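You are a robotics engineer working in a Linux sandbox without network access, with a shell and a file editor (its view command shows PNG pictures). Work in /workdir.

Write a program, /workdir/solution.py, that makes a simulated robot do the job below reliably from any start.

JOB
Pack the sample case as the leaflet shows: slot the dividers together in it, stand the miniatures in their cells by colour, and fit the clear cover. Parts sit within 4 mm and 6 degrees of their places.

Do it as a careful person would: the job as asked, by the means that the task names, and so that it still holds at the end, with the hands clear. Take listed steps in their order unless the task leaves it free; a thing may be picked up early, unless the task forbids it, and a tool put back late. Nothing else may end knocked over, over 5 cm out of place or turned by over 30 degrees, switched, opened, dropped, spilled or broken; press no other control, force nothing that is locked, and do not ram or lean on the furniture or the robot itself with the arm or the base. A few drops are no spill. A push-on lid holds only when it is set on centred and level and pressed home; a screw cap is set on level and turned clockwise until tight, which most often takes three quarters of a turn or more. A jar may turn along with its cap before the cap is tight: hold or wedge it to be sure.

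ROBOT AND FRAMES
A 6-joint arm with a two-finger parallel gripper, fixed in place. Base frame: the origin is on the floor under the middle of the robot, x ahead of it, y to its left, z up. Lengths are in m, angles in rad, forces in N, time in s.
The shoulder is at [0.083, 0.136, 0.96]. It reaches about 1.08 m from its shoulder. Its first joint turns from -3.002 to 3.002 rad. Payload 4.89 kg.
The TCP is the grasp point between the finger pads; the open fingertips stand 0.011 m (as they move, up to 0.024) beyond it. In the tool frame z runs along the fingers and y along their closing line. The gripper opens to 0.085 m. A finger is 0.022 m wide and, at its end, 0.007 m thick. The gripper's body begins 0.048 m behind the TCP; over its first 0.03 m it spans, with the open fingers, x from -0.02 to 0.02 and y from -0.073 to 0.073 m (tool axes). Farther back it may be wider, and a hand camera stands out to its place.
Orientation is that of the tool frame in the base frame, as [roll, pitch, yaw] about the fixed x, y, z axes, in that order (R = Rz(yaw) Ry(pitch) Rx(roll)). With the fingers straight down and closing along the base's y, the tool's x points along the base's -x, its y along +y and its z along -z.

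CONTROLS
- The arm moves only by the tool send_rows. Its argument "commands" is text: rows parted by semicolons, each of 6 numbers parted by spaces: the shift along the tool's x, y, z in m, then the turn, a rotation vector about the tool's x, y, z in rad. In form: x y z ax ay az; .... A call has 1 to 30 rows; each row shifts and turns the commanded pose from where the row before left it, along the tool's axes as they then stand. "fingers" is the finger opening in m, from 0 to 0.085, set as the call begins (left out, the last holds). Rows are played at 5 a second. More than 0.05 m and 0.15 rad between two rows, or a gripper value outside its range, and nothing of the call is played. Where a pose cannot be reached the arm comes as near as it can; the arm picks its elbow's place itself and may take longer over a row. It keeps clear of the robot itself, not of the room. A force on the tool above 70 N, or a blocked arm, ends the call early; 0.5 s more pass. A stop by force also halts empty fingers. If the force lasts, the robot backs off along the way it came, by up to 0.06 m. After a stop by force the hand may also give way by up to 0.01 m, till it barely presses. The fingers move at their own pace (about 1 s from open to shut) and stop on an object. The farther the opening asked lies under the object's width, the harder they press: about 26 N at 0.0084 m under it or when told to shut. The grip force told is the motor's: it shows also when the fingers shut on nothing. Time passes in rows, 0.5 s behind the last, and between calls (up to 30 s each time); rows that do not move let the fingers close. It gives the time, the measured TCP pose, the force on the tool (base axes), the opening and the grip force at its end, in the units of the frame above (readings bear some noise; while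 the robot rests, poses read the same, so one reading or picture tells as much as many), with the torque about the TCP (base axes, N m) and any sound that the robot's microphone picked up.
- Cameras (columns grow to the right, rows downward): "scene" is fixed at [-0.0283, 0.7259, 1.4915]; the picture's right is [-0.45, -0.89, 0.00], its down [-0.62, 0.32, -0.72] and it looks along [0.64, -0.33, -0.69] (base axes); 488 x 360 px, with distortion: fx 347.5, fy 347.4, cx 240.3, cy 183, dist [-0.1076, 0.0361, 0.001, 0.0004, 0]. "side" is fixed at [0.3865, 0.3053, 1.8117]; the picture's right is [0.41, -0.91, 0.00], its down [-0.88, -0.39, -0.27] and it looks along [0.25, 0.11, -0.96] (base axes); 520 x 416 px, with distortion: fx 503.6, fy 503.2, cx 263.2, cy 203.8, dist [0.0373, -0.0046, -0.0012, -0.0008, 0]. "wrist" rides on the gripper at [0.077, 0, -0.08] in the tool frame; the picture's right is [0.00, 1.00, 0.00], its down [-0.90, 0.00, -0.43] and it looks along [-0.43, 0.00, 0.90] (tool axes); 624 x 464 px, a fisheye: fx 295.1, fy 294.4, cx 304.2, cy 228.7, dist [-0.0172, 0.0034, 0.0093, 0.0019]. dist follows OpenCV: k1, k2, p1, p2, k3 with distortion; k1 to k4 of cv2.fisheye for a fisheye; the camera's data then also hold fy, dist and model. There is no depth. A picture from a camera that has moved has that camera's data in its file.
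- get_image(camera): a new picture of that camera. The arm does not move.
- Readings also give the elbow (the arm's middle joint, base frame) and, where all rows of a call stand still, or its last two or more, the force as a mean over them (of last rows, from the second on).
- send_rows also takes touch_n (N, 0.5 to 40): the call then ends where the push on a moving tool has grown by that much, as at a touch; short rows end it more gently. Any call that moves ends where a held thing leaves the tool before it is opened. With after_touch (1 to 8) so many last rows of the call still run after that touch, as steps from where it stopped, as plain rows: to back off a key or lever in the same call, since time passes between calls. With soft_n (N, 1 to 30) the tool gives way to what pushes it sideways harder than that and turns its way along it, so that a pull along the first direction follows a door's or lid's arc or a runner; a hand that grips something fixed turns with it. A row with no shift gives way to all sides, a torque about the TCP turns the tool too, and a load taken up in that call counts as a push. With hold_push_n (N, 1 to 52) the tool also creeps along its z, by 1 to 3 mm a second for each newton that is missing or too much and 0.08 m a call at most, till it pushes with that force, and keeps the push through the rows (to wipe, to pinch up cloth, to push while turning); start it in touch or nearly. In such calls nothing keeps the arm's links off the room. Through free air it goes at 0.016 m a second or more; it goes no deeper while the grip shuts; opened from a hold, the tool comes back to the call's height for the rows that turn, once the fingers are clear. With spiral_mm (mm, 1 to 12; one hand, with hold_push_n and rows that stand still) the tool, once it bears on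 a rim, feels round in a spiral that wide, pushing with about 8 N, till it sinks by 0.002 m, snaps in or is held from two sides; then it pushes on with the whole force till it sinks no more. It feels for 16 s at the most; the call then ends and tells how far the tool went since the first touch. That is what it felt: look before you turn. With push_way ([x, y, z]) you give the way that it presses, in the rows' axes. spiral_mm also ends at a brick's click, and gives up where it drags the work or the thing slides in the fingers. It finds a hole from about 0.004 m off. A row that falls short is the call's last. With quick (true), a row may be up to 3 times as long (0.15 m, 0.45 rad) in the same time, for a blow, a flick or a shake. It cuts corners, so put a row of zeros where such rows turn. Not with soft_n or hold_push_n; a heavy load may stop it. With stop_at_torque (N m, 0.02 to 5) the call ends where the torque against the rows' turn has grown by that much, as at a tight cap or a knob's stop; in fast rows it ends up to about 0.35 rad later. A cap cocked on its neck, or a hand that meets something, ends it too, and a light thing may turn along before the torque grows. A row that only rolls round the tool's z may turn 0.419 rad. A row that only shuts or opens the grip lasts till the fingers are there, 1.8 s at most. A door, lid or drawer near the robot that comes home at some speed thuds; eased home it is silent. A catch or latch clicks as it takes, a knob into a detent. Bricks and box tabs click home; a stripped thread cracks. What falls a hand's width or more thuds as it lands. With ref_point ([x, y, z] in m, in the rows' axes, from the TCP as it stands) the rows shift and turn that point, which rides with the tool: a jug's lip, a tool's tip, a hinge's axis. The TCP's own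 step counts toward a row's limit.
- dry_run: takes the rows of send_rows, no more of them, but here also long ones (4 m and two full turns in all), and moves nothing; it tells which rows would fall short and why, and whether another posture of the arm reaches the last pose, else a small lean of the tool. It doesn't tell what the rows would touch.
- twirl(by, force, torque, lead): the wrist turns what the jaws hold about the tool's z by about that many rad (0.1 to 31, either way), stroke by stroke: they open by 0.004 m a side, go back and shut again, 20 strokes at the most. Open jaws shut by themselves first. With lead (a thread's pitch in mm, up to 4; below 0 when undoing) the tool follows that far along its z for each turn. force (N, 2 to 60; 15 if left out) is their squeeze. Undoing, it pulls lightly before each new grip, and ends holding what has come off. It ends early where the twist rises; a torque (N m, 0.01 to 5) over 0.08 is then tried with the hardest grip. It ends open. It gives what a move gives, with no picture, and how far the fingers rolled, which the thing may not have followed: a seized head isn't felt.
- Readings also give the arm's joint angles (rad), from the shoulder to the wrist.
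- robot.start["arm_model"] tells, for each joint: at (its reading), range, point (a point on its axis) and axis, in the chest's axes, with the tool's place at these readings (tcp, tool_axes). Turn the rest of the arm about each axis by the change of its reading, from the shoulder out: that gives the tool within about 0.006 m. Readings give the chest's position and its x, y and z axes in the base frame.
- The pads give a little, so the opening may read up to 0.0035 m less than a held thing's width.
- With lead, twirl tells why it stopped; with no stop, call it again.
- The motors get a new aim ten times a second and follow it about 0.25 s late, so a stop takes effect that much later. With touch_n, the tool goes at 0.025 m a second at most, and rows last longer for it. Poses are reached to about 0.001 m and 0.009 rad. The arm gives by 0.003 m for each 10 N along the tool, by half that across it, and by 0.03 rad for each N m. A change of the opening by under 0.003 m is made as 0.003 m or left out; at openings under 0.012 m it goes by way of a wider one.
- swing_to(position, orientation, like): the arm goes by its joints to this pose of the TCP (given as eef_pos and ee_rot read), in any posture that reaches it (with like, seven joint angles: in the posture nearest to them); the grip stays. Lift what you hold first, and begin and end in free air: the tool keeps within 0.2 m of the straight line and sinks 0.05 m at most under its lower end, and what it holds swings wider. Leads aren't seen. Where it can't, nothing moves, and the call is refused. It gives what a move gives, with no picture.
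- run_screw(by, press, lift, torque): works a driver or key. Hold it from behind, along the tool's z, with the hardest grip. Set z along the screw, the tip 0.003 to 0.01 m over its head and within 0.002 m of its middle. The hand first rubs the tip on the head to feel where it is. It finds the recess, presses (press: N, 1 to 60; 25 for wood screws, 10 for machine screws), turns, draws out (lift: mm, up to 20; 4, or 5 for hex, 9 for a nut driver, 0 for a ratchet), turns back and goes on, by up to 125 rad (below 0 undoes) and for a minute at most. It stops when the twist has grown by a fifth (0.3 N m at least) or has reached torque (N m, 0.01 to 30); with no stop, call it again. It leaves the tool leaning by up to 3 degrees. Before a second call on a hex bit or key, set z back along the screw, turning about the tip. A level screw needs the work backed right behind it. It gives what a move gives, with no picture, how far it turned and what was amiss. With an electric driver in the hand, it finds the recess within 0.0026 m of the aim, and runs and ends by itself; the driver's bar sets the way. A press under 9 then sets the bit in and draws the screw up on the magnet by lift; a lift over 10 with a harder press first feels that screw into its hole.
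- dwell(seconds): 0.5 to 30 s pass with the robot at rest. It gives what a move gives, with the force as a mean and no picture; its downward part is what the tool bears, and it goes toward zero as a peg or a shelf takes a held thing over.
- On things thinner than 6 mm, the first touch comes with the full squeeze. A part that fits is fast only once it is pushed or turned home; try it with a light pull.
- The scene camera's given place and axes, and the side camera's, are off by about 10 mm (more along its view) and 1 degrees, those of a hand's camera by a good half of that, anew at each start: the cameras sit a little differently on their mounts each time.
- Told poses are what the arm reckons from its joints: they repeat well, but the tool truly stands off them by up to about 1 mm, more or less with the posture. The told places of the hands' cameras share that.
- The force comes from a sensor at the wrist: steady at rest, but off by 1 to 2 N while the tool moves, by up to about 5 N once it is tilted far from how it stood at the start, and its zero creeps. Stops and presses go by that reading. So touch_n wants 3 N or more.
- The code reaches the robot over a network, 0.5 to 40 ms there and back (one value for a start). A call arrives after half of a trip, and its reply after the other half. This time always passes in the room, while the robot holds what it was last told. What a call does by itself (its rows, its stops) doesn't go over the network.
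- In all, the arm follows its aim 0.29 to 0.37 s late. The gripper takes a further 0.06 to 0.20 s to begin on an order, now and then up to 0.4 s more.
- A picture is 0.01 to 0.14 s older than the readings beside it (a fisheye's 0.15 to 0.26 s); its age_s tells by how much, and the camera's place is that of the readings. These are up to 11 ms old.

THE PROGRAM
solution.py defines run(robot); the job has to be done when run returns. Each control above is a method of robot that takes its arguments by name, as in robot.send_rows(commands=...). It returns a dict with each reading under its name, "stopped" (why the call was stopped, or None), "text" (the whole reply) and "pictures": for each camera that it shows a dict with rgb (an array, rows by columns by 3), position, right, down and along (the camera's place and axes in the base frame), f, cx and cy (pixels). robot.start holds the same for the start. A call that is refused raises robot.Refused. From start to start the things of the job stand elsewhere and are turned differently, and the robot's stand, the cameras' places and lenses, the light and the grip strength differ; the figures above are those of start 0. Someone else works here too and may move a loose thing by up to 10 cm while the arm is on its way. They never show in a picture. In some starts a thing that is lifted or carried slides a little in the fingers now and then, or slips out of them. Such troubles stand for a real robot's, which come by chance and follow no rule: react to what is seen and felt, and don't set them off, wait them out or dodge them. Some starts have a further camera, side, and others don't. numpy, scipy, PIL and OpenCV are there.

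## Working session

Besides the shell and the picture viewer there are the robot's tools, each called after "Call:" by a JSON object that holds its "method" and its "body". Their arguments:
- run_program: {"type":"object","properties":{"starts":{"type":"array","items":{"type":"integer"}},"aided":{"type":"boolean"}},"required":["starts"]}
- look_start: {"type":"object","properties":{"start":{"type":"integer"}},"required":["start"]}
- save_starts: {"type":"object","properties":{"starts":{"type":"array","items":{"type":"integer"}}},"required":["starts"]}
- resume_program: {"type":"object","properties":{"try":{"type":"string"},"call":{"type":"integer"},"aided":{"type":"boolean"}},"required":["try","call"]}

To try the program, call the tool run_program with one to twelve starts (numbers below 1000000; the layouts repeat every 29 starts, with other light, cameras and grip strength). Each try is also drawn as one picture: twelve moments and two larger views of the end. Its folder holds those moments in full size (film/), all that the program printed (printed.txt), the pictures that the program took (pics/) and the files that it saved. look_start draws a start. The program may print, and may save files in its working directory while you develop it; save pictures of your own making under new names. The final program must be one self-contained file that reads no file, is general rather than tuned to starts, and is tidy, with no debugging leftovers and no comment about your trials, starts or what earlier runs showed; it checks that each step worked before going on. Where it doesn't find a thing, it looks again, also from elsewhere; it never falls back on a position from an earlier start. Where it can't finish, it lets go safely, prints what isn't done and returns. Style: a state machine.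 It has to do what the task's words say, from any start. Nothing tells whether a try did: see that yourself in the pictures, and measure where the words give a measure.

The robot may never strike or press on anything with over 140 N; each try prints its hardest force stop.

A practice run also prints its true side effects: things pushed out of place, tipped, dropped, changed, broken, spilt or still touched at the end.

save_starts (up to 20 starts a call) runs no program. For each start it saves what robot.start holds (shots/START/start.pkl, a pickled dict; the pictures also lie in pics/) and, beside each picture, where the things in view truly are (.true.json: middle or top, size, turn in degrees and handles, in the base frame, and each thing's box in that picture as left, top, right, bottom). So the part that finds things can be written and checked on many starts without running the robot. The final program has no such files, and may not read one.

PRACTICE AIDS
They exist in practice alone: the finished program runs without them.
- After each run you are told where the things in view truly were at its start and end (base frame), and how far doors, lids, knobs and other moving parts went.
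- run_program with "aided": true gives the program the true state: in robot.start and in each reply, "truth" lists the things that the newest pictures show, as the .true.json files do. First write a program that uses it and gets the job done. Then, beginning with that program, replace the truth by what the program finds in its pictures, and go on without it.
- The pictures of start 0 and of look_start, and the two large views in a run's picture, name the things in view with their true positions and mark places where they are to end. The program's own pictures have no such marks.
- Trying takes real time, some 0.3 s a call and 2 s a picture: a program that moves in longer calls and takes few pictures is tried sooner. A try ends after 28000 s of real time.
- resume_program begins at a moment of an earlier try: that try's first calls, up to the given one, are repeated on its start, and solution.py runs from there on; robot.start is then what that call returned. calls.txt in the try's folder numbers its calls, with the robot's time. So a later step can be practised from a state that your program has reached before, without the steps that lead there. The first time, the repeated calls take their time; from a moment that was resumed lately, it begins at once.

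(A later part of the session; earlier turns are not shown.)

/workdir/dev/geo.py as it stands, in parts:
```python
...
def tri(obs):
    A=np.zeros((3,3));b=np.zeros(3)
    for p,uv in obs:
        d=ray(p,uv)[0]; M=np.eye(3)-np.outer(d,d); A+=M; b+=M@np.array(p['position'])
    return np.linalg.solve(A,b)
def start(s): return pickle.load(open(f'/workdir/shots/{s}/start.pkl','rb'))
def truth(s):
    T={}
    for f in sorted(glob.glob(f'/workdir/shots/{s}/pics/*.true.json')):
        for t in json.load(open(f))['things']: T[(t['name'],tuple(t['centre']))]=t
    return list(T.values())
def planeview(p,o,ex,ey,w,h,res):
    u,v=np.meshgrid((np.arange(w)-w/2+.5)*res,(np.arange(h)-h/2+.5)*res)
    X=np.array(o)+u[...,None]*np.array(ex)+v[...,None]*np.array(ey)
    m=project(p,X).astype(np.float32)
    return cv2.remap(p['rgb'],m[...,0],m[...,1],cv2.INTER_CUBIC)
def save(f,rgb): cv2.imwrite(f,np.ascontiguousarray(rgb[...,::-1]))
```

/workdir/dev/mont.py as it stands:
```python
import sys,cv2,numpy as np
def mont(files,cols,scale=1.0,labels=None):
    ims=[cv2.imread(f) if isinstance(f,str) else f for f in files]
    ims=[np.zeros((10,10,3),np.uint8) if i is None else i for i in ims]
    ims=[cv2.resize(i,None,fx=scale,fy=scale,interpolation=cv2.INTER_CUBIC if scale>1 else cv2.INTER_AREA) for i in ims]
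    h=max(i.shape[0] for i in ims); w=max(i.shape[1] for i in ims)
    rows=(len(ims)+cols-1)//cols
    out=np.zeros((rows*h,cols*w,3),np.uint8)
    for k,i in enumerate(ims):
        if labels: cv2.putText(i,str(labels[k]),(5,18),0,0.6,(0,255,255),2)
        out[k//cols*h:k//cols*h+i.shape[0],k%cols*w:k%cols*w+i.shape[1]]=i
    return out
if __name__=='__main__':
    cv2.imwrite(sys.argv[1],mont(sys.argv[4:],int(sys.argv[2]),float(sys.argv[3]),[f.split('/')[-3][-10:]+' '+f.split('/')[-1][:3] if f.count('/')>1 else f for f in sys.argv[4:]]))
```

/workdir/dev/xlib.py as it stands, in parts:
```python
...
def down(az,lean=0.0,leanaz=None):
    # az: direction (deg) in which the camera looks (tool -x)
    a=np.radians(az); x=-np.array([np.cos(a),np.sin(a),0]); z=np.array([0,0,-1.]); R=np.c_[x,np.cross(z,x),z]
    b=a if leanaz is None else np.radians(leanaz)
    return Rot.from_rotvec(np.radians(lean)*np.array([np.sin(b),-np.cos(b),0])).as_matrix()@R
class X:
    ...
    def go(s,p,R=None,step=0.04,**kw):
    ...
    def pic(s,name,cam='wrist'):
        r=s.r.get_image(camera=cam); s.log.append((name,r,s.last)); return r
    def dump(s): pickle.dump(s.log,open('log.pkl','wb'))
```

```bash
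cd /workdir; ls runs/004_start0 runs/004_start0/pics; head -40 runs/004_start0/printed.txt | cut -c1-400; cat runs/004_start0/calls.txt | head -8 | cut -c1-200; cd dev; cat > sh.py <<'E'
import sys,pickle,cv2,numpy as np
from mont import mont
L=pickle.load(open(sys.argv[1],'rb')); names=sys.argv[4:]
sel=[(n,r) for n,r,_ in L if not names or n in names]
cv2.imwrite('/workdir/tmp/a.png',mont([np.ascontiguousarray(list(r['pictures'].values())[0]['rgb'][...,::-1]) for n,r in sel],int(sys.argv[2]),float(sys.argv[3]),[n for n,r in sel]))
E
python3 sh.py ../runs/004_start0/log.pkl 3 1
```

```text
runs/004_start0:
calls.txt
film
film.png
log.pkl
pics
printed.txt
solution.py

runs/004_start0/pics:
000_scene.json
000_scene.png
000_side.json
000_side.png
000_wrist.json
000_wrist.png
002_wrist.json
002_wrist.png
004_wrist.json
004_wrist.png
007_wrist.json
007_wrist.png
009_wrist.json
009_wrist.png
011_wrist.json
011_wrist.png
014_wrist.json
014_wrist.png
019_wrist.json
019_wrist.png
023_wrist.json
023_wrist.png
026_wrist.json
026_wrist.png
029_wrist.json
029_wrist.png
033_wrist.json
033_wrist.png
go [0.6  0.3  1.05] err mm [-0.3  0.4  0. ] mrad [-1.1 -4.  -0.8] F [-0.2, 0.0, -0.5] w 0.0852 t 2.2 None []
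clock: 2.2
eef_pos: [0.5997, 0.3004, 1.05]
ee_rot: [-3.138, 0.002, -2.357]
ft_force: [-0.2, 0.0, -0.5]
ft_torque: [0.01, -0.04, -0.01]
gripper_width: 0.0852
finger_force: 0.0
joint angles: [0.29, 0.281, 0.0, 1.487, 1.77, 1.574, -0.496]
elbow: [0.171, 0.04, 1.3681]
joints allow a turn about the tool's z of: [3.491, -2.443]
chest position: [-0.0001, 0.0, 0.9601]
chest axes: [[1.0, 0.0001, 0.0], [-0.0001, 1.0, 0.0], [0.0, 0.0, 1.0]]
dict_keys(['stopped', 'text', 'clock', 'eef_pos', 'ee_rot', 'ft_force', 'ft_torque', 'gripper_width', 'finger_force', 'joint angles', 'elbow', "joints allow a turn about the tool's z of", 'chest position', 'chest axes', 'truth', 'pictures'])
taken
dict_keys(['stopped', 'text', 'taken', 'truth', 'pictures'])
{'position': array([0.5455, 0.2456, 1.1303]), 'right': array([-0.7083,  0.7059, -0.0031]), 'down': array([0.6354, 0.6396, 0.4326]), 'along': array([ 0.3074,  0.3045, -0.9016]), 'f': 295.1, 'cx': 304.2, 'cy': 228.7, 'fy': 294.4, 'dist': array([-0.0172,  0.0034,  0.0093,  0.0019]), 'model': 'fisheye', 'age_s': 0.155}
go [0.66 0.53 1.05] err mm [-0.3 -0.5  0.7] mrad [-2.   0.7 -5.1] F [-1.6, -3.4, -2.4] w 0.0852 t 4.3 None []
go [0.73 0.52 0.92] err mm [-0.6  0.2  0.3] mrad [ 1.7 -1.2 -3.3] F [-1.5, -3.4, -2.5] w 0.0852 t 5.7 None []
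go [0.66 0.4  0.95] err mm [-0.3 -0.4  0.9] mrad [ 0.1 -2.1 -0. ] F [0.0, 1.2, -0.6] w 0.0852 t 8.1 None []
go [0.68  0.385 0.86 ] err mm [ 0.4 -0.1  0.1] mrad [ 0.9  2.4 -0. ] F [-0.3, 0.1, -0.4] w 0.0852 t 9.3 None []
go [0.63 0.44 0.85] err mm [-0.2  0.3  0. ] mrad [ 0.5 -1.5  2.2] F [-0.5, -0.1, -0.6] w 0.0852 t 12.4 None []
go [0.63 0.44 0.95] err mm [-0.4  0.   0.2] mrad [ 0.5 -1.5  0.2] F [-0.7, 0.5, -0.9] w 0.0852 t 13.7 None []
go [0.62 0.36 0.95] err mm [-0.2  0.2  0.4] mrad [ 1.8 -0.9  0.8] F [-0.1, -0.5, -0.9] w 0.0852 t 16.7 None []
go [0.57  0.345 0.83 ] err mm [-0.1 -0.1  0.8] mrad [-0.2 -3.1  2. ] F [-0.4, 0.0, -0.5] w 0.0852 t 18.1 None []
go [0.62 0.36 0.95] err mm [-0.2 -0.2  0.6] mrad [-0.   1.7  1.3] F [-0.6, -0.5, -0.7] w 0.0852 t 19.6 None []
go [0.91 0.28 0.95] err mm [-0.4  0.   1.1] mrad [-0.9 -1.2  1.8] F [0.5, -0.3, -0.1] w 0.0852 t 21.8 None []
go [0.91 0.28 0.85] err mm [0.3 0.6 0.8] mrad [-0.9 -4.   1.3] F [-0.7, -0.3, -1.0] w 0.0852 t 23.1 None []
go [0.88 0.32 0.85] err mm [ 0.5 -0.2  0.9] mrad [ 4.6 -4.6  1.5] F [0.3, -0.4, 0.1] w 0.0852 t 26.1 None []
go [0.88 0.32 0.95] err mm [0.5 0.  1. ] mrad [ 2.6 -3.8  4. ] F [0.4, -0.3, -1.2] w 0.0852 t 27.4 None []
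go [0.79 0.13 0.9 ] err mm [ 0.6 -0.2  0.8] mrad [ 2.  -4.9  1.5] F [-0.4, 0.4, 0.1] w 0.0852 t 30.2 None []
go [0.79 0.13 0.9 ] err mm [ 0.6 -0.1  0.5] mrad [ 0.7 -3.3  0.5] F [-0.2, 0.0, 0.4] w 0.0 t 32.1 None []
clock: 32.1
eef_pos: [0.7906, 0.1299, 0.9005]
ee_rot: [-3.14, 0.003, -2.443]
ft_force: [-0.2, 0.0, 0.4]
mean force: [-0.33, 0.18, 0.15]
ft_torque: [0.01, -0.03, 0.0]
gripper_width: 0.0
finger_force: 19.5
1 2.2 s send_rows
2 2.2 s get_image
3 4.3 s send_rows
4 4.3 s get_image
5 5.7 s send_rows
6 5.7 s get_image
7 8.1 s send_rows
8 8.1 s get_image
```

View /workdir/tmp/a.png

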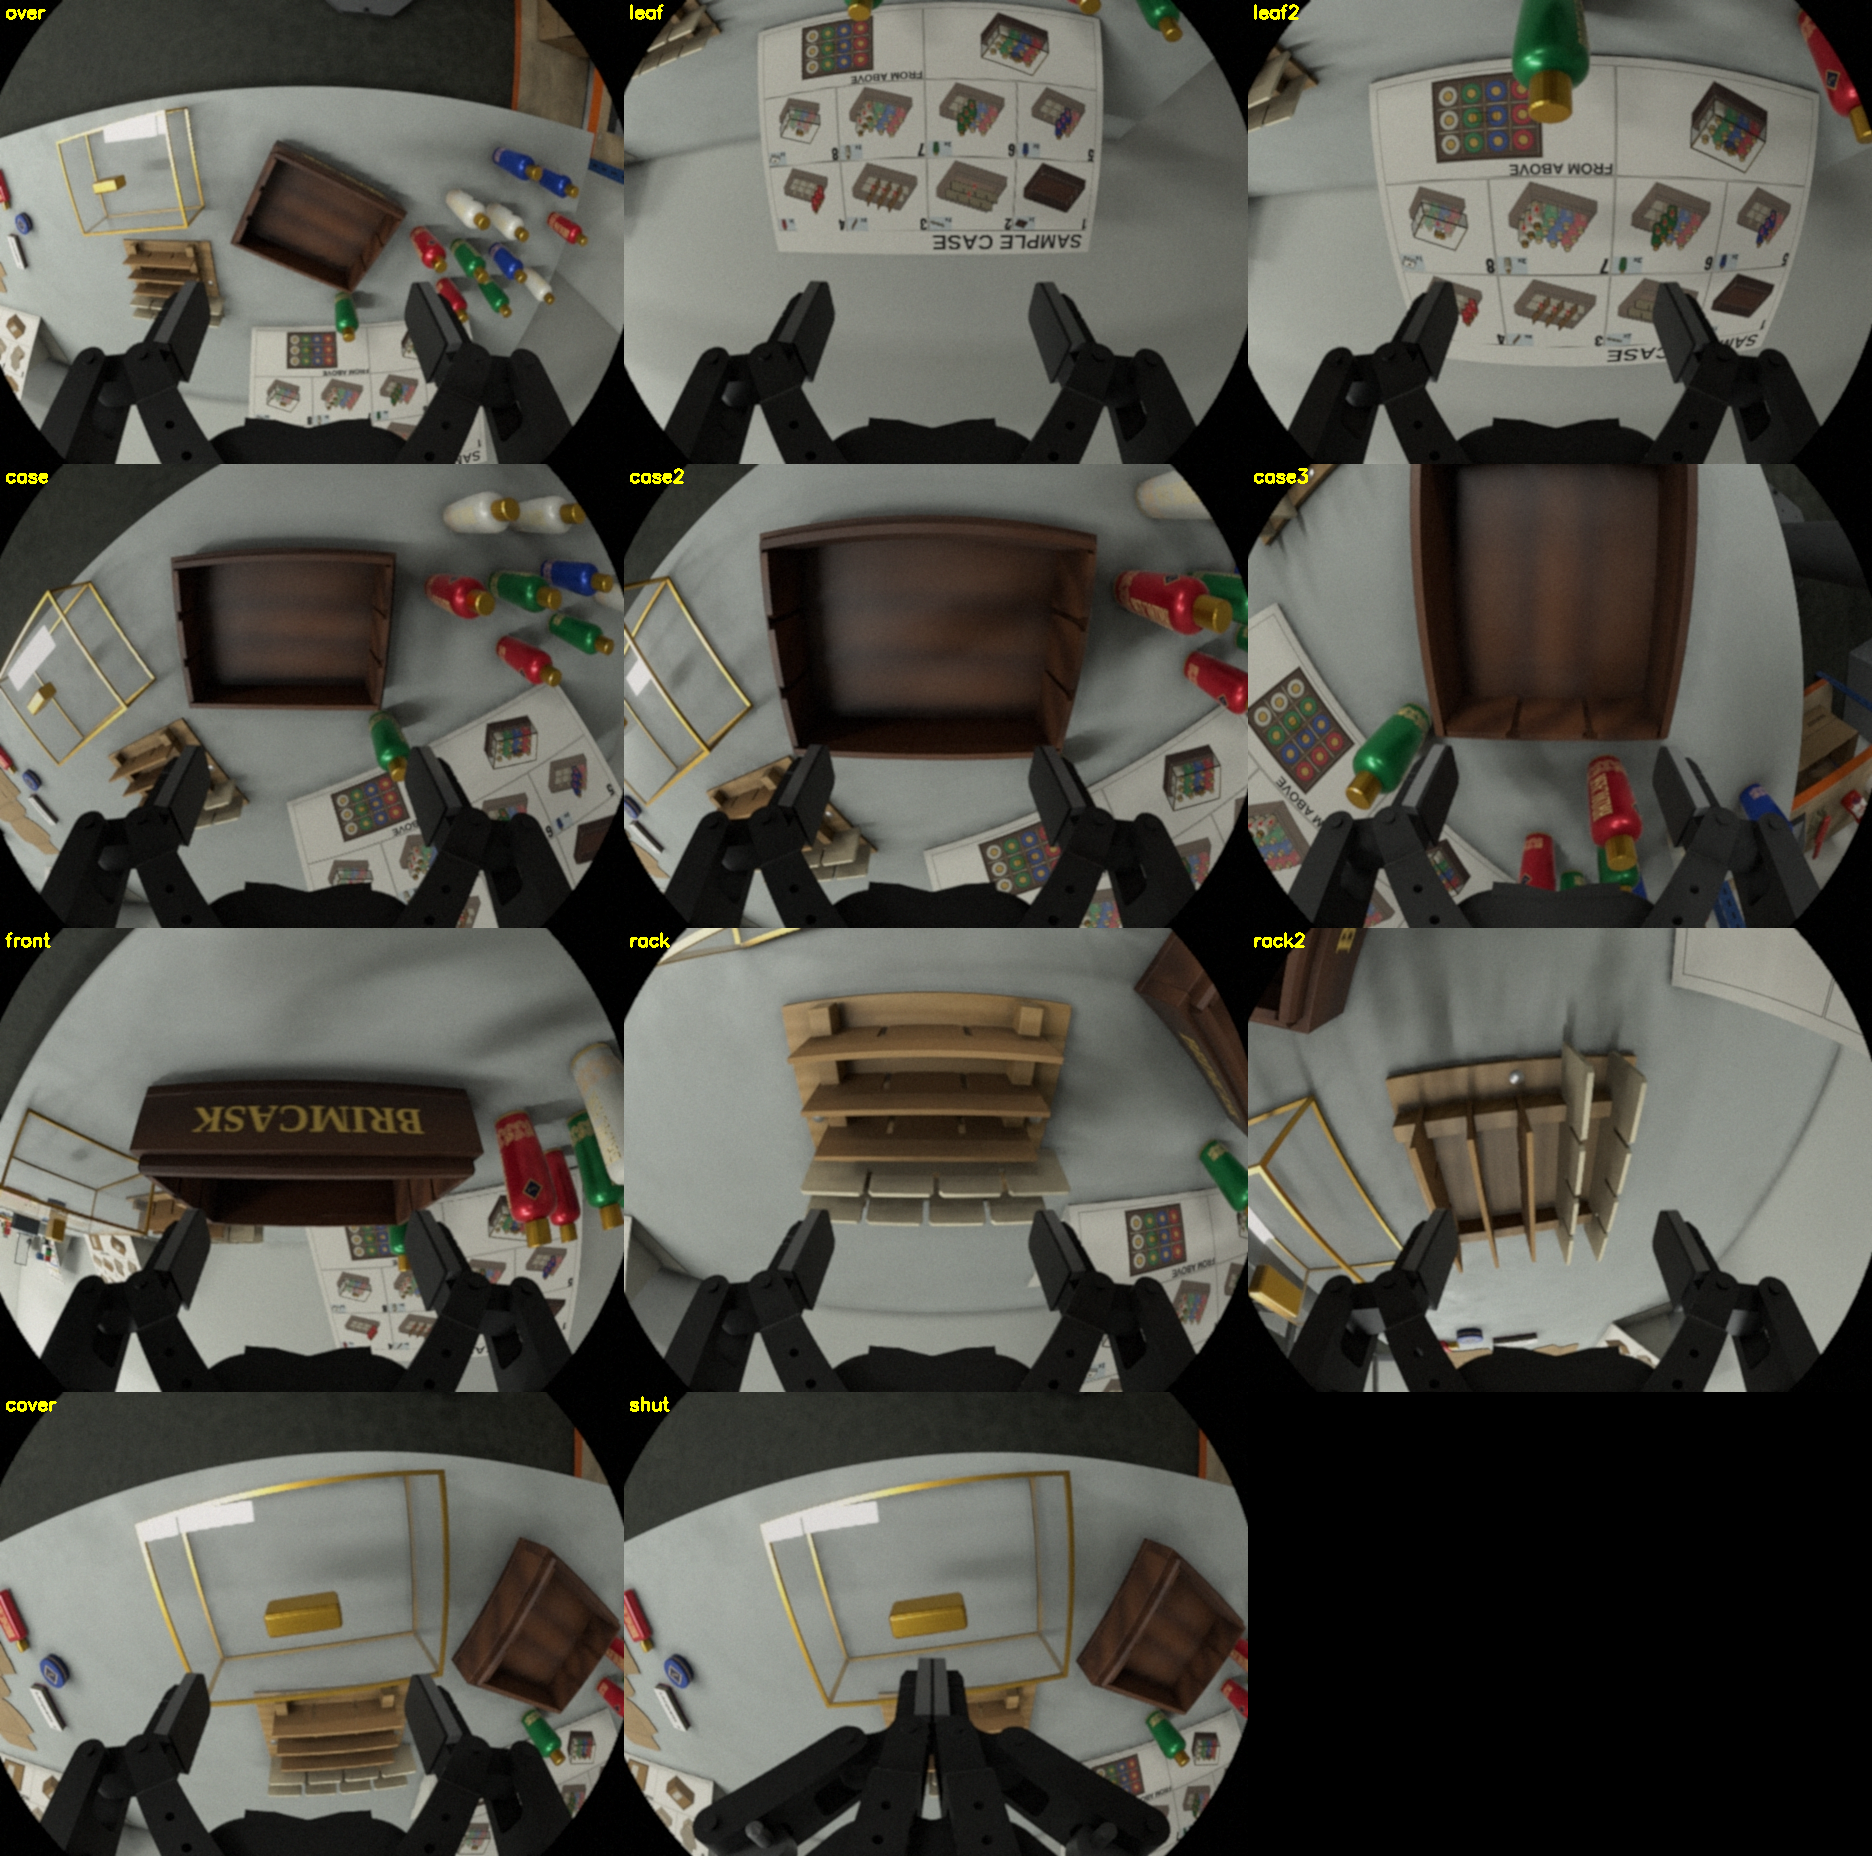

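```bash
cd /workdir/dev; python3 -c "
from geo import *
L={n:r['pictures']['wrist'] for n,r,_ in pickle.load(open('../runs/004_start0/log.pkl','rb'))}
a,b=L['leaf'],L['leaf2']
BR=tri([(a,(134,33)),(b,(121,84))]); BL=tri([(a,(476,32)),(b,(571,92))]); print(BR,BL)
T=tri([(a,(311,243)),(b,(359,358))]); print(T)
ex=(BR-BL)/np.linalg.norm(BR-BL); ey=(BL-T)-((BL-T)@ex)*ex; h=np.linalg.norm(ey); ey/=h; print(ex,ey,h)
o=(BR+BL)/2-ey*0.15
save('../tmp/a.png',planeview(b,o,ex,ey,1500,1150,0.00028))
"
```

```text
[0.89744048 0.45514782 0.74000212] [0.58026965 0.76280983 0.73492929]
[0.82932249 0.70539972 0.9924164 ]
[ 0.71773726 -0.69621939  0.01147949] [-0.31318356 -0.33749972 -0.88769927] 0.28719448530067887
```

View /workdir/tmp/a.png

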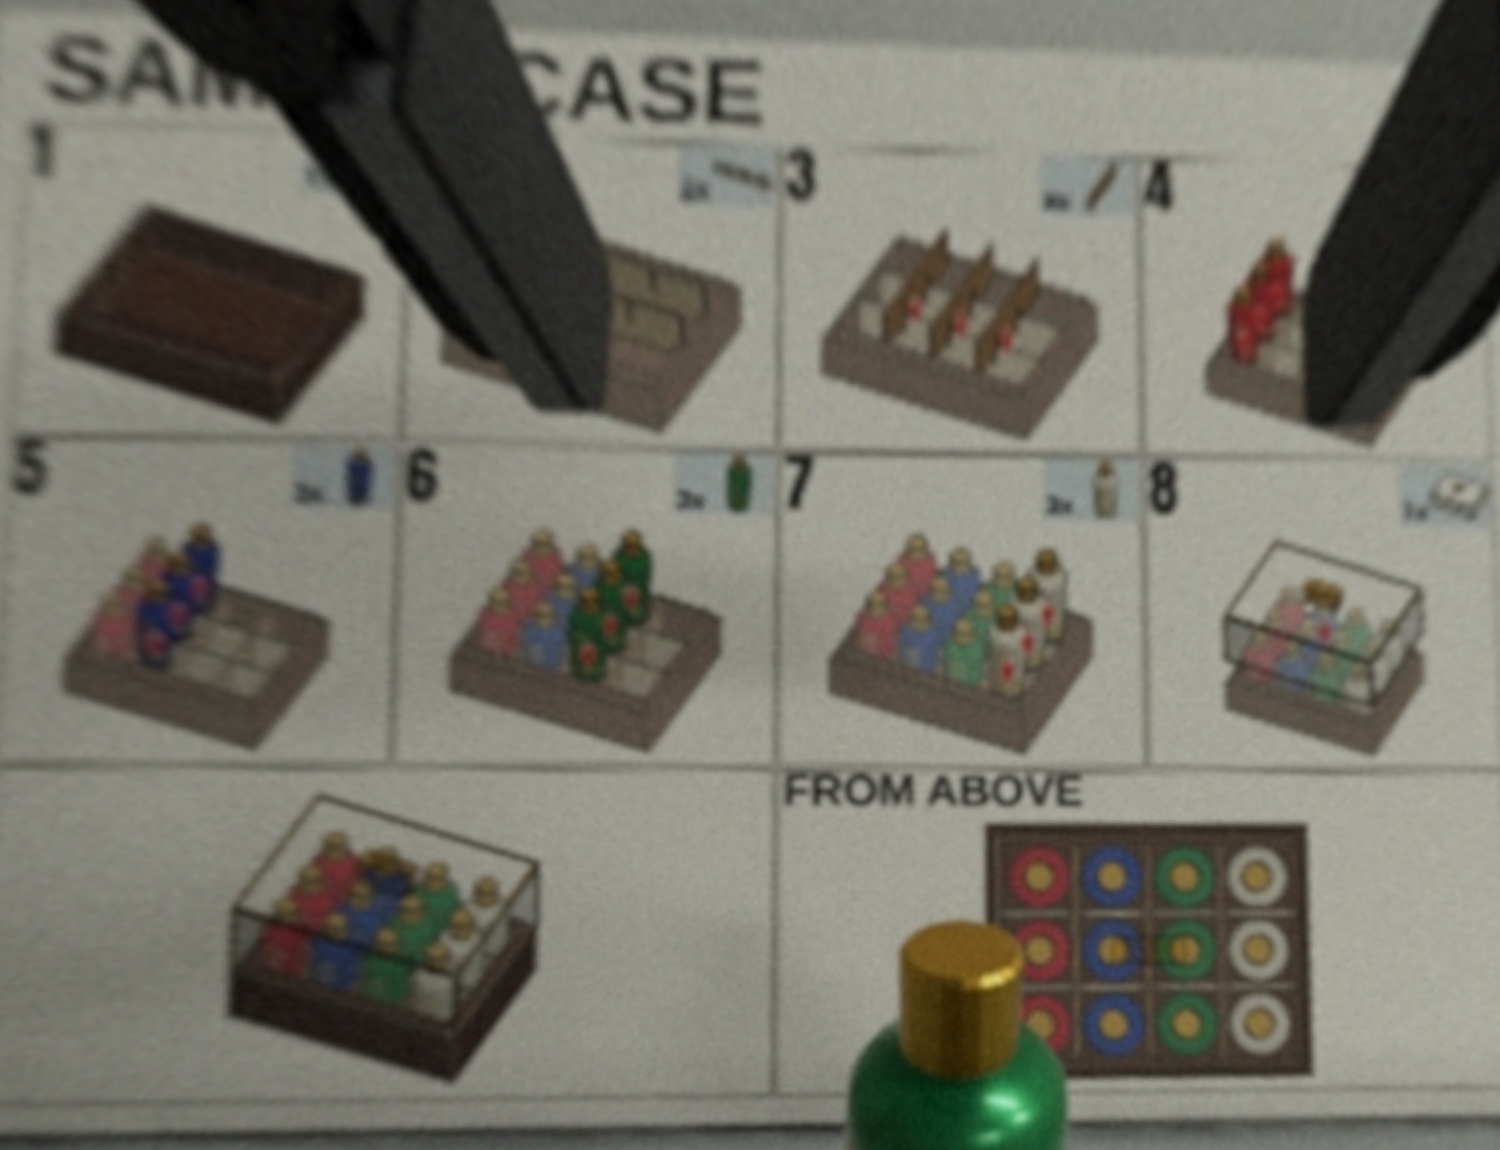

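```bash
cd /workdir/dev; python3 -c "
from geo import *
from mont import mont
from scipy.spatial.transform import Rotation as Rot
ims=[]
ex=np.array([.7071,-.7071,0]); ey=np.array([-0.32,-0.32,-0.89])
for s in range(29):
    st=start(s); T=truth(s); d=[t['centre'] for t in T if 'short' in t['name']][1]
    o=np.array([0.765,0.635,0.83])+np.array(d)-[0.898,0.262,0.768]
    best=max([st['pictures'][c] for c in ('scene','side')],key=lambda p:p['f']*(np.array(p['position'])-o)@[-.63,-.63,.45]/np.sum((np.array(p['position'])-o)**2))
    ims.append(np.ascontiguousarray(planeview(best,o,ex,ey,310,200,0.0016)[...,::-1]))
    if s<6:
        R=Rot.from_euler('xyz',st['ee_rot']).as_matrix(); p=st['pictures']['wrist']; print(R.T@(p['position']-st['eef_pos']),R.T@p['along'],p['f'],p['cx'],p['cy'],p['dist'],p['rgb'].shape)
cv2.imwrite('../tmp/a.png',mont(ims,6,1,list(range(29))))
"
cd ..; cat dev/xlib.py > solution.py; cat >> solution.py <<'E'
def run(robot):
    x=X(robot)
    def cam(name,c,R):
        x.go(np.array(c)-R@[0.077,0,-0.08],R); x.last=robot.dwell(seconds=1.0); x.pic(name)
    C=np.array([0.655,0.373,0]); a=np.radians(109); ex=np.array([np.cos(a),np.sin(a),0]); ey=np.array([-np.sin(a),np.cos(a),0]); ez=np.array([0,0,1.])
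    x.go([0.6,0.3,1.05],down(19))
    for az in (19,109,-71,-160):
        if az==-71: x.go([0.6,0.3,1.05],down(19))
        R=down(az); d=-R[:,0]
        cam('c%d'%az,C-0.04*d+ez*0.98,R)
    cam('back',C-ey*0.15+ez*0.96,down(-160))
    x.go([0.65,0.37,1.0],down(-71))
    cam('g1',C-ex*0.03+ez*0.905,down(-71))
    cam('g2',C+ex*0.075+ez*0.905,down(-71))
    x.go([0.65,0.37,1.0],down(-71))
    cam('g3',C+ex*0.075+ez*0.85+ey*0.022,down(-71,0)) if False else None
    cam('g4',C+ex*0.03+ez*0.88,down(-71,25))
    x.go([0.65,0.37,1.0],down(19))
    cam('t1',C+ey*0.16+ez*0.93,down(19,25))
    x.go([0.65,0.37,1.0],down(19))
    cam('t2',C+ey*0.06+ez*0.98,down(19,-20))
    cam('t3',C+ex*0.1+ez*0.98+ey*0.05,down(19,25,-71))
    D=np.array([0.919,0.283,0]); u=np.array([.7071,-.7071,0]); v=np.array([.7071,.7071,0])
    x.go([0.85,0.25,1.0],down(45,10))
    cam('r1',D-v*0.06+ez*0.93,down(45,10))
    cam('r2',D-v*0.14+ez*0.875,down(45,30))
    x.go([0.85,0.25,1.0],down(45,10))
    x.go([0.85,0.25,1.0],down(-45,20,45))
    cam('r3',D-u*0.06+ez*0.93,down(-45,15,45))
    cam('r4',D-u*0.14+ez*0.875,down(-45,30,-20))
    x.go([0.85,0.25,1.0],down(-45,20,45))
    x.go([0.85,0.25,1.0],down(-135,20,45))
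    cam('r5',D+v*0.045+ez*0.92,down(-135,30,45))
    x.go([0.85,0.25,1.0],down(-135,20,45))
    K=np.array([0.785,0.127,0])
    for az in (-135,-45,45):
        R=down(az); d=-R[:,0]
        cam('k%d'%az,K-0.04*d+ez*1.0,R)
    cam('k2',K-v*0.2+ez*0.88,down(45,35))
    x.go([0.7,0.2,1.05],down(45))
    B=np.array([0.326,0.58,0]); 
    x.go([0.3,0.5,1.05],down(45))
    cam('b1',B-v*0.04+ez*0.98,down(45))
    cam('b2',B-v*0.17+ez*0.86,down(45,50))
    x.dump()
E
```

```text
[ 0.07660054 -0.00040589 -0.08029946] [-0.43020121  0.00185253  0.90269819] 295.1 304.2 228.7 [-0.0172  0.0034  0.0093  0.0019] (464, 624, 3)
[ 0.07654086 -0.00062535 -0.08015289] [-4.29594988e-01  3.48131240e-04  9.03060948e-01] 295.1 304.2 228.7 [-0.0172  0.0034  0.0093  0.0019] (464, 624, 3)
[ 0.07713948  0.00061316 -0.0801547 ] [-4.29294226e-01 -2.87593689e-04  9.03160586e-01] 295.1 304.2 228.7 [-0.0172  0.0034  0.0093  0.0019] (464, 624, 3)
[ 7.64398711e-02 -5.26173701e-05 -8.02530581e-02] [-4.29292316e-01 -1.05266745e-05  9.03061552e-01] 295.1 304.2 228.7 [-0.0172  0.0034  0.0093  0.0019] (464, 624, 3)
[ 0.07746178  0.0005691  -0.08014698] [-4.30609538e-01  4.22911781e-04  9.02542523e-01] 295.1 304.2 228.7 [-0.0172  0.0034  0.0093  0.0019] (464, 624, 3)
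[ 0.07712171  0.00027339 -0.08029182] [-0.43181135 -0.00159032  0.90197859] 295.1 304.2 228.7 [-0.0172  0.0034  0.0093  0.0019] (464, 624, 3)
```

View /workdir/tmp/a.png

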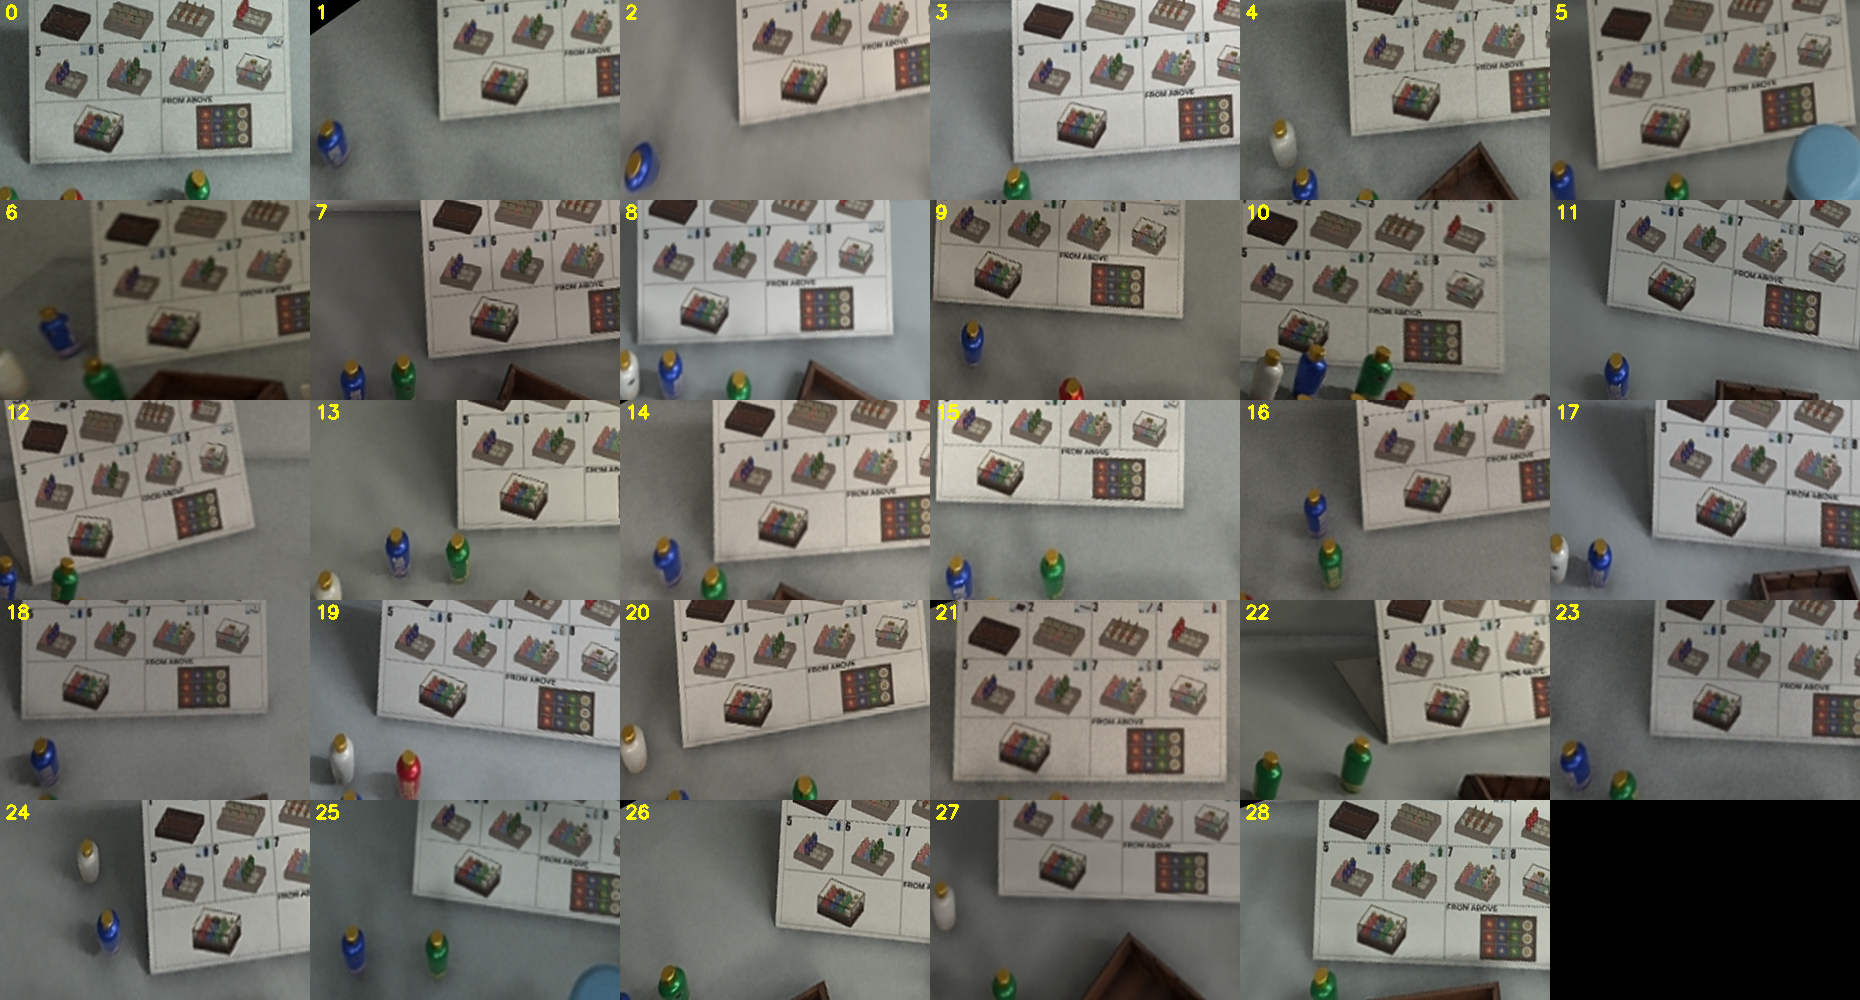

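Call:
{"method": "run_program", "body": {"starts": [0], "aided": true}}

```text
start 0: the program ran to its end; ended at 110 s after 80 calls; force stops 0; side effects: none; picture: runs/005_start0/film.png
truly, at the start (base frame, m): sample case middle [0.655, 0.373, 0.767], turned 109.0 degrees; long divider middle [0.935, 0.309, 0.768], turned -45.0 degrees; long divider middle [0.962, 0.326, 0.768], turned -45.0 degrees; short divider middle [0.877, 0.241, 0.768], turned -45.0 degrees; short divider middle [0.898, 0.262, 0.768], turned -45.0 degrees; short divider middle [0.919, 0.283, 0.768], turned -45.0 degrees; red miniature middle [0.584, 0.626, 0.789], turned 144.0 degrees; red miniature middle [0.332, 0.69, 0.789], turned 51.0 degrees; red miniature middle [0.562, 0.508, 0.789], turned 58.0 degrees; blue miniature middle [0.326, 0.58, 0.789], turned -39.0 degrees; blue miniature middle [0.379, 0.499, 0.789], turned -74.0 degrees; blue miniature middle [0.469, 0.642, 0.789], turned -63.0 degrees; green miniature middle [0.519, 0.693, 0.789], turned -127.0 degrees; green miniature middle [0.728, 0.515, 0.789], turned -108.0 degrees; green miniature middle [0.523, 0.577, 0.789], turned -57.0 degrees; white miniature middle [0.434, 0.759, 0.789], turned -20.0 degrees
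truly, at the end (base frame, m): sample case middle [0.655, 0.373, 0.767], turned 109.0 degrees; long divider middle [0.935, 0.309, 0.768], turned -45.0 degrees; long divider middle [0.962, 0.326, 0.768], turned -45.0 degrees; short divider middle [0.877, 0.241, 0.768], turned -45.0 degrees; short divider middle [0.898, 0.262, 0.768], turned -45.0 degrees; short divider middle [0.919, 0.283, 0.768], turned -45.0 degrees; red miniature middle [0.584, 0.626, 0.789], turned 144.0 degrees; red miniature middle [0.332, 0.69, 0.789], turned 51.0 degrees; red miniature middle [0.562, 0.508, 0.789], turned 58.0 degrees; blue miniature middle [0.326, 0.58, 0.789], turned -39.0 degrees; blue miniature middle [0.379, 0.499, 0.789], turned -74.0 degrees; blue miniature middle [0.469, 0.642, 0.789], turned -63.0 degrees; green miniature middle [0.519, 0.693, 0.789], turned -127.0 degrees; green miniature middle [0.728, 0.515, 0.789], turned -108.0 degrees; green miniature middle [0.523, 0.577, 0.789], turned -57.0 degrees; white miniature middle [0.434, 0.759, 0.789], turned -20.0 degrees
0.65 0.37 1.  ] err mm [ 2.6  0.7 -0.6] mrad [ 2.2 -1.3 96. ] F [0.4, 0.5, -0.8] w 0.0852 t 46.4 None []
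go [0.6408 0.3681 0.8785] err mm [2.6 0.1 0.5] mrad [ 2.9 -3.2 95.4] F [-0.3, 0.8, 0.6] w 0.0852 t 47.8 None []
go [0.659  0.4444 0.9075] err mm [-4.1  0.6 -0.1] mrad [ 0.9  2.5 98. ] F [0.8, 1.7, 0.2] w 0.0852 t 51.7 None []
go [0.85 0.25 1.  ] err mm [13.4 20.6 -0.8] mrad [ 4.4 -3.2 94.3] F [0.2, -1.2, -0.8] w 0.0852 t 56.3 None []
go [0.94   0.304  0.8646] err mm [ 7.9 29.5  0.7] mrad [-0.1  2.2 94.5] F [-0.6, -0.4, -0.4] w 0.0852 t 58.0 None []
go [0.8954 0.2594 0.8442] err mm [12.9 25.6 -0.2] mrad [-1.1 -3.2 96.4] F [-0.4, -2.3, -1.2] w 0.0852 t 60.8 None []
go [0.85 0.25 1.  ] err mm [13.3 20.6 -1.3] mrad [ 4.4 -3.3 92.3] F [0.1, -0.7, -1.1] w 0.0852 t 64.0 None []
go [0.85 0.25 1.  ] err mm [13.8 20.8 -0.2] mrad [ 4.  -0.9 93.8] F [-0.2, -1.0, -1.1] w 0.0852 t 67.0 None []
go [0.9457 0.2856 0.8527] err mm [ 9.5 30.  -0.3] mrad [ 5.5  0.4 97.8] F [0.1, -1.1, -0.3] w 0.0852 t 68.7 None []
go [0.9033 0.3171 0.8406] err mm [ 6.6 25.8 -1. ] mrad [ 1.7  0.1 98. ] F [-0.1, 1.1, -0.2] w 0.0852 t 71.6 None []
go [0.85 0.25 1.  ] err mm [13.8 20.4 -0.6] mrad [ 0.5 -1.8 99.8] F [-0.4, -0.8, -1.5] w 0.0852 t 74.8 None []
go [0.85 0.25 1.  ] err mm [14.  20.7 -0.4] mrad [ 3.2 -0.9 94.1] F [0.0, -1.2, -1.0] w 0.0852 t 77.8 None []
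go [0.932  0.296  0.8122] err mm [ 8.7 28.2 -0.7] mrad [-0.3  2.1 98.4] F [-1.4, -1.9, -1.6] w 0.0852 t 79.7 None []
go [0.85 0.25 1.  ] err mm [13.2 21.2 -1.5] mrad [ 7.7  2.6 93.2] F [-0.3, -0.9, -1.9] w 0.0852 t 83.1 None []
go [0.7588 0.1008 0.92  ] err mm [28.3 11.9 -0.5] mrad [ 6.3 -3.5 94.6] F [0.1, 0.5, 0.0] w 0.0852 t 84.7 None []
go [0.8112 0.1008 0.92  ] err mm [28.2 17.6 -1.5] mrad [-2.7  2.4 97.8] F [-0.4, 0.4, -0.2] w 0.0852 t 89.3 None []
go [0.8112 0.1532 0.92  ] err mm [23.3 17.7 -0.6] mrad [-5.4  0.  96.2] F [0.2, -0.5, 0.0] w 0.0852 t 93.9 None []
go [0.7206 0.0626 0.8586] err mm [32.5  9.2 -0.5] mrad [-3.8  3.  94. ] F [0.0, -2.6, -1.4] w 0.0852 t 97.0 None []
go [0.7  0.2  1.05] err mm [19.3  6.7  0.2] mrad [ 3.3 -0.8 94.2] F [0.1, 0.2, -1.4] w 0.0852 t 100.4 None []
go [0.3  0.5  1.05] err mm [ -7.8 -32.7  -0.1] mrad [ 4.8 -2.2 94.2] F [0.0, 0.0, -0.3] w 0.0852 t 103.7 None []
go [0.3522 0.6062 0.9   ] err mm [-18.4 -28.7   0.8] mrad [-2.6  4.5 94.2] F [0.3, 0.1, 0.3] w 0.0852 t 105.3 None []
go [0.2841 0.5381 0.8676] err mm [-11.4 -35.1   0.8] mrad [ 4.4  4.3 98.5] F [-1.4, -2.2, -1.8] w 0.0852 t 108.9 None []
```

```bash
cd /workdir/dev; head -16 ../runs/005_start0/printed.txt | cut -c1-250; python3 - <<'E'
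import pickle
L=pickle.load(open('../runs/005_start0/log.pkl','rb'))
for n,r,l in L[:7]: print(n,l['joint angles'],l["joints allow a turn about the tool's z of"])
for n,r,l in L:
    if n[0] in 'kb': print(n,[(t['name'],t['centre'],t['size'],t['yaw'],t['foot_top_z']) for t in r['truth'] if 'cover' in t['name'] or 'rack' in t['name'] or not any(k in t['name'] for k in ('mini','div','case'))])
E
python3 sh.py ../runs/005_start0/log.pkl 3 1 back g1 g2 g4 r1 r2 r3 r4 r5 k2 b1 b2
```

```text
go [0.6  0.3  1.05] err mm [-0.3  0.  -0.2] mrad [-2.8 -3.1 -4. ] F [-0.3, 0.0, -0.6] w 0.0852 t 2.2 None []
go [0.69  0.385 0.9  ] err mm [ 0.  -0.3  0.3] mrad [-3.4 -1.2 -5. ] F [-0.6, 0.3, 0.1] w 0.0852 t 3.8 None []
go [0.643 0.408 0.9  ] err mm [ 0.5 -0.3 -0.4] mrad [ 2.4 -0.9 -1.8] F [0.0, 0.0, -0.5] w 0.0852 t 8.4 None []
go [0.6  0.3  1.05] err mm [ 0.3 -0.1  0.2] mrad [-2.2  1.4 -0. ] F [-0.8, 1.1, -0.7] w 0.0852 t 13.0 None []
go [0.667 0.338 0.9  ] err mm [ 0.6  0.4 -0.4] mrad [1.7 1.2 0.6] F [0.0, -0.3, -0.1] w 0.0852 t 16.0 None []
go [0.6202 0.3603 0.9   ] err mm [ 3.8 -3.   0.4] mrad [ 6.1  2.6 97.9] F [-0.1, 0.1, 0.2] w 0.0852 t 20.6 None []
go [0.7245 0.3955 0.88  ] err mm [-0.4  6.9  0.1] mrad [ 3.2  6.8 98.9] F [-1.0, 0.2, -0.6] w 0.0852 t 23.4 None []
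go [0.65 0.37 1.  ] err mm [ 2.6  0.4 -0.1] mrad [ 5.  -1.9 94.6] F [-0.1, 0.7, -0.6] w 0.0852 t 28.0 None []
go [0.6898 0.2718 0.825 ] err mm [11.6  4.8 -0.5] mrad [ 5.2  0.4 90.6] F [-0.5, -0.5, -0.6] w 0.0852 t 29.8 None []
go [0.6557 0.3711 0.825 ] err mm [ 1.7  1.9 -0.7] mrad [ 2.4 -0.7 90.6] F [0.1, 0.2, -0.4] w 0.0852 t 32.6 None []
go [0.65 0.37 1.  ] err mm [ 2.7  0.5 -0.4] mrad [ 5.  -1.9 91.6] F [0.7, 0.0, -0.5] w 0.0852 t 35.8 None []
go [0.679  0.3034 0.84  ] err mm [ 8.7  4.6 -0.7] mrad [ 5.5  0.6 96.3] F [0.6, 2.0, 1.4] w 0.0852 t 37.4 None []
go [0.65 0.37 1.  ] err mm [ 2.7  0.8 -0.3] mrad [ 5.6  1.1 98. ] F [-0.4, 0.3, -0.2] w 0.0852 t 42.0 None []
go [0.6017 0.3546 0.89  ] err mm [ 3.7 -3.9 -0.6] mrad [ 3.7  1.9 97.9] F [-0.1, -0.2, -1.1] w 0.0852 t 43.4 None []
go [0.65 0.37 1.  ] err mm [ 2.6  0.7 -0.6] mrad [ 2.2 -1.3 96. ] F [0.4, 0.5, -0.8] w 0.0852 t 46.4 None []
go [0.6408 0.3681 0.8785] err mm [2.6 0.1 0.5] mrad [ 2.9 -3.2 95.4] F [-0.3, 0.8, 0.6] w 0.0852 t 47.8 None []Traceback (most recent call last):
  File "<stdin>", line 3, in <module>
KeyError: "joints allow a turn about the tool's z of"
```

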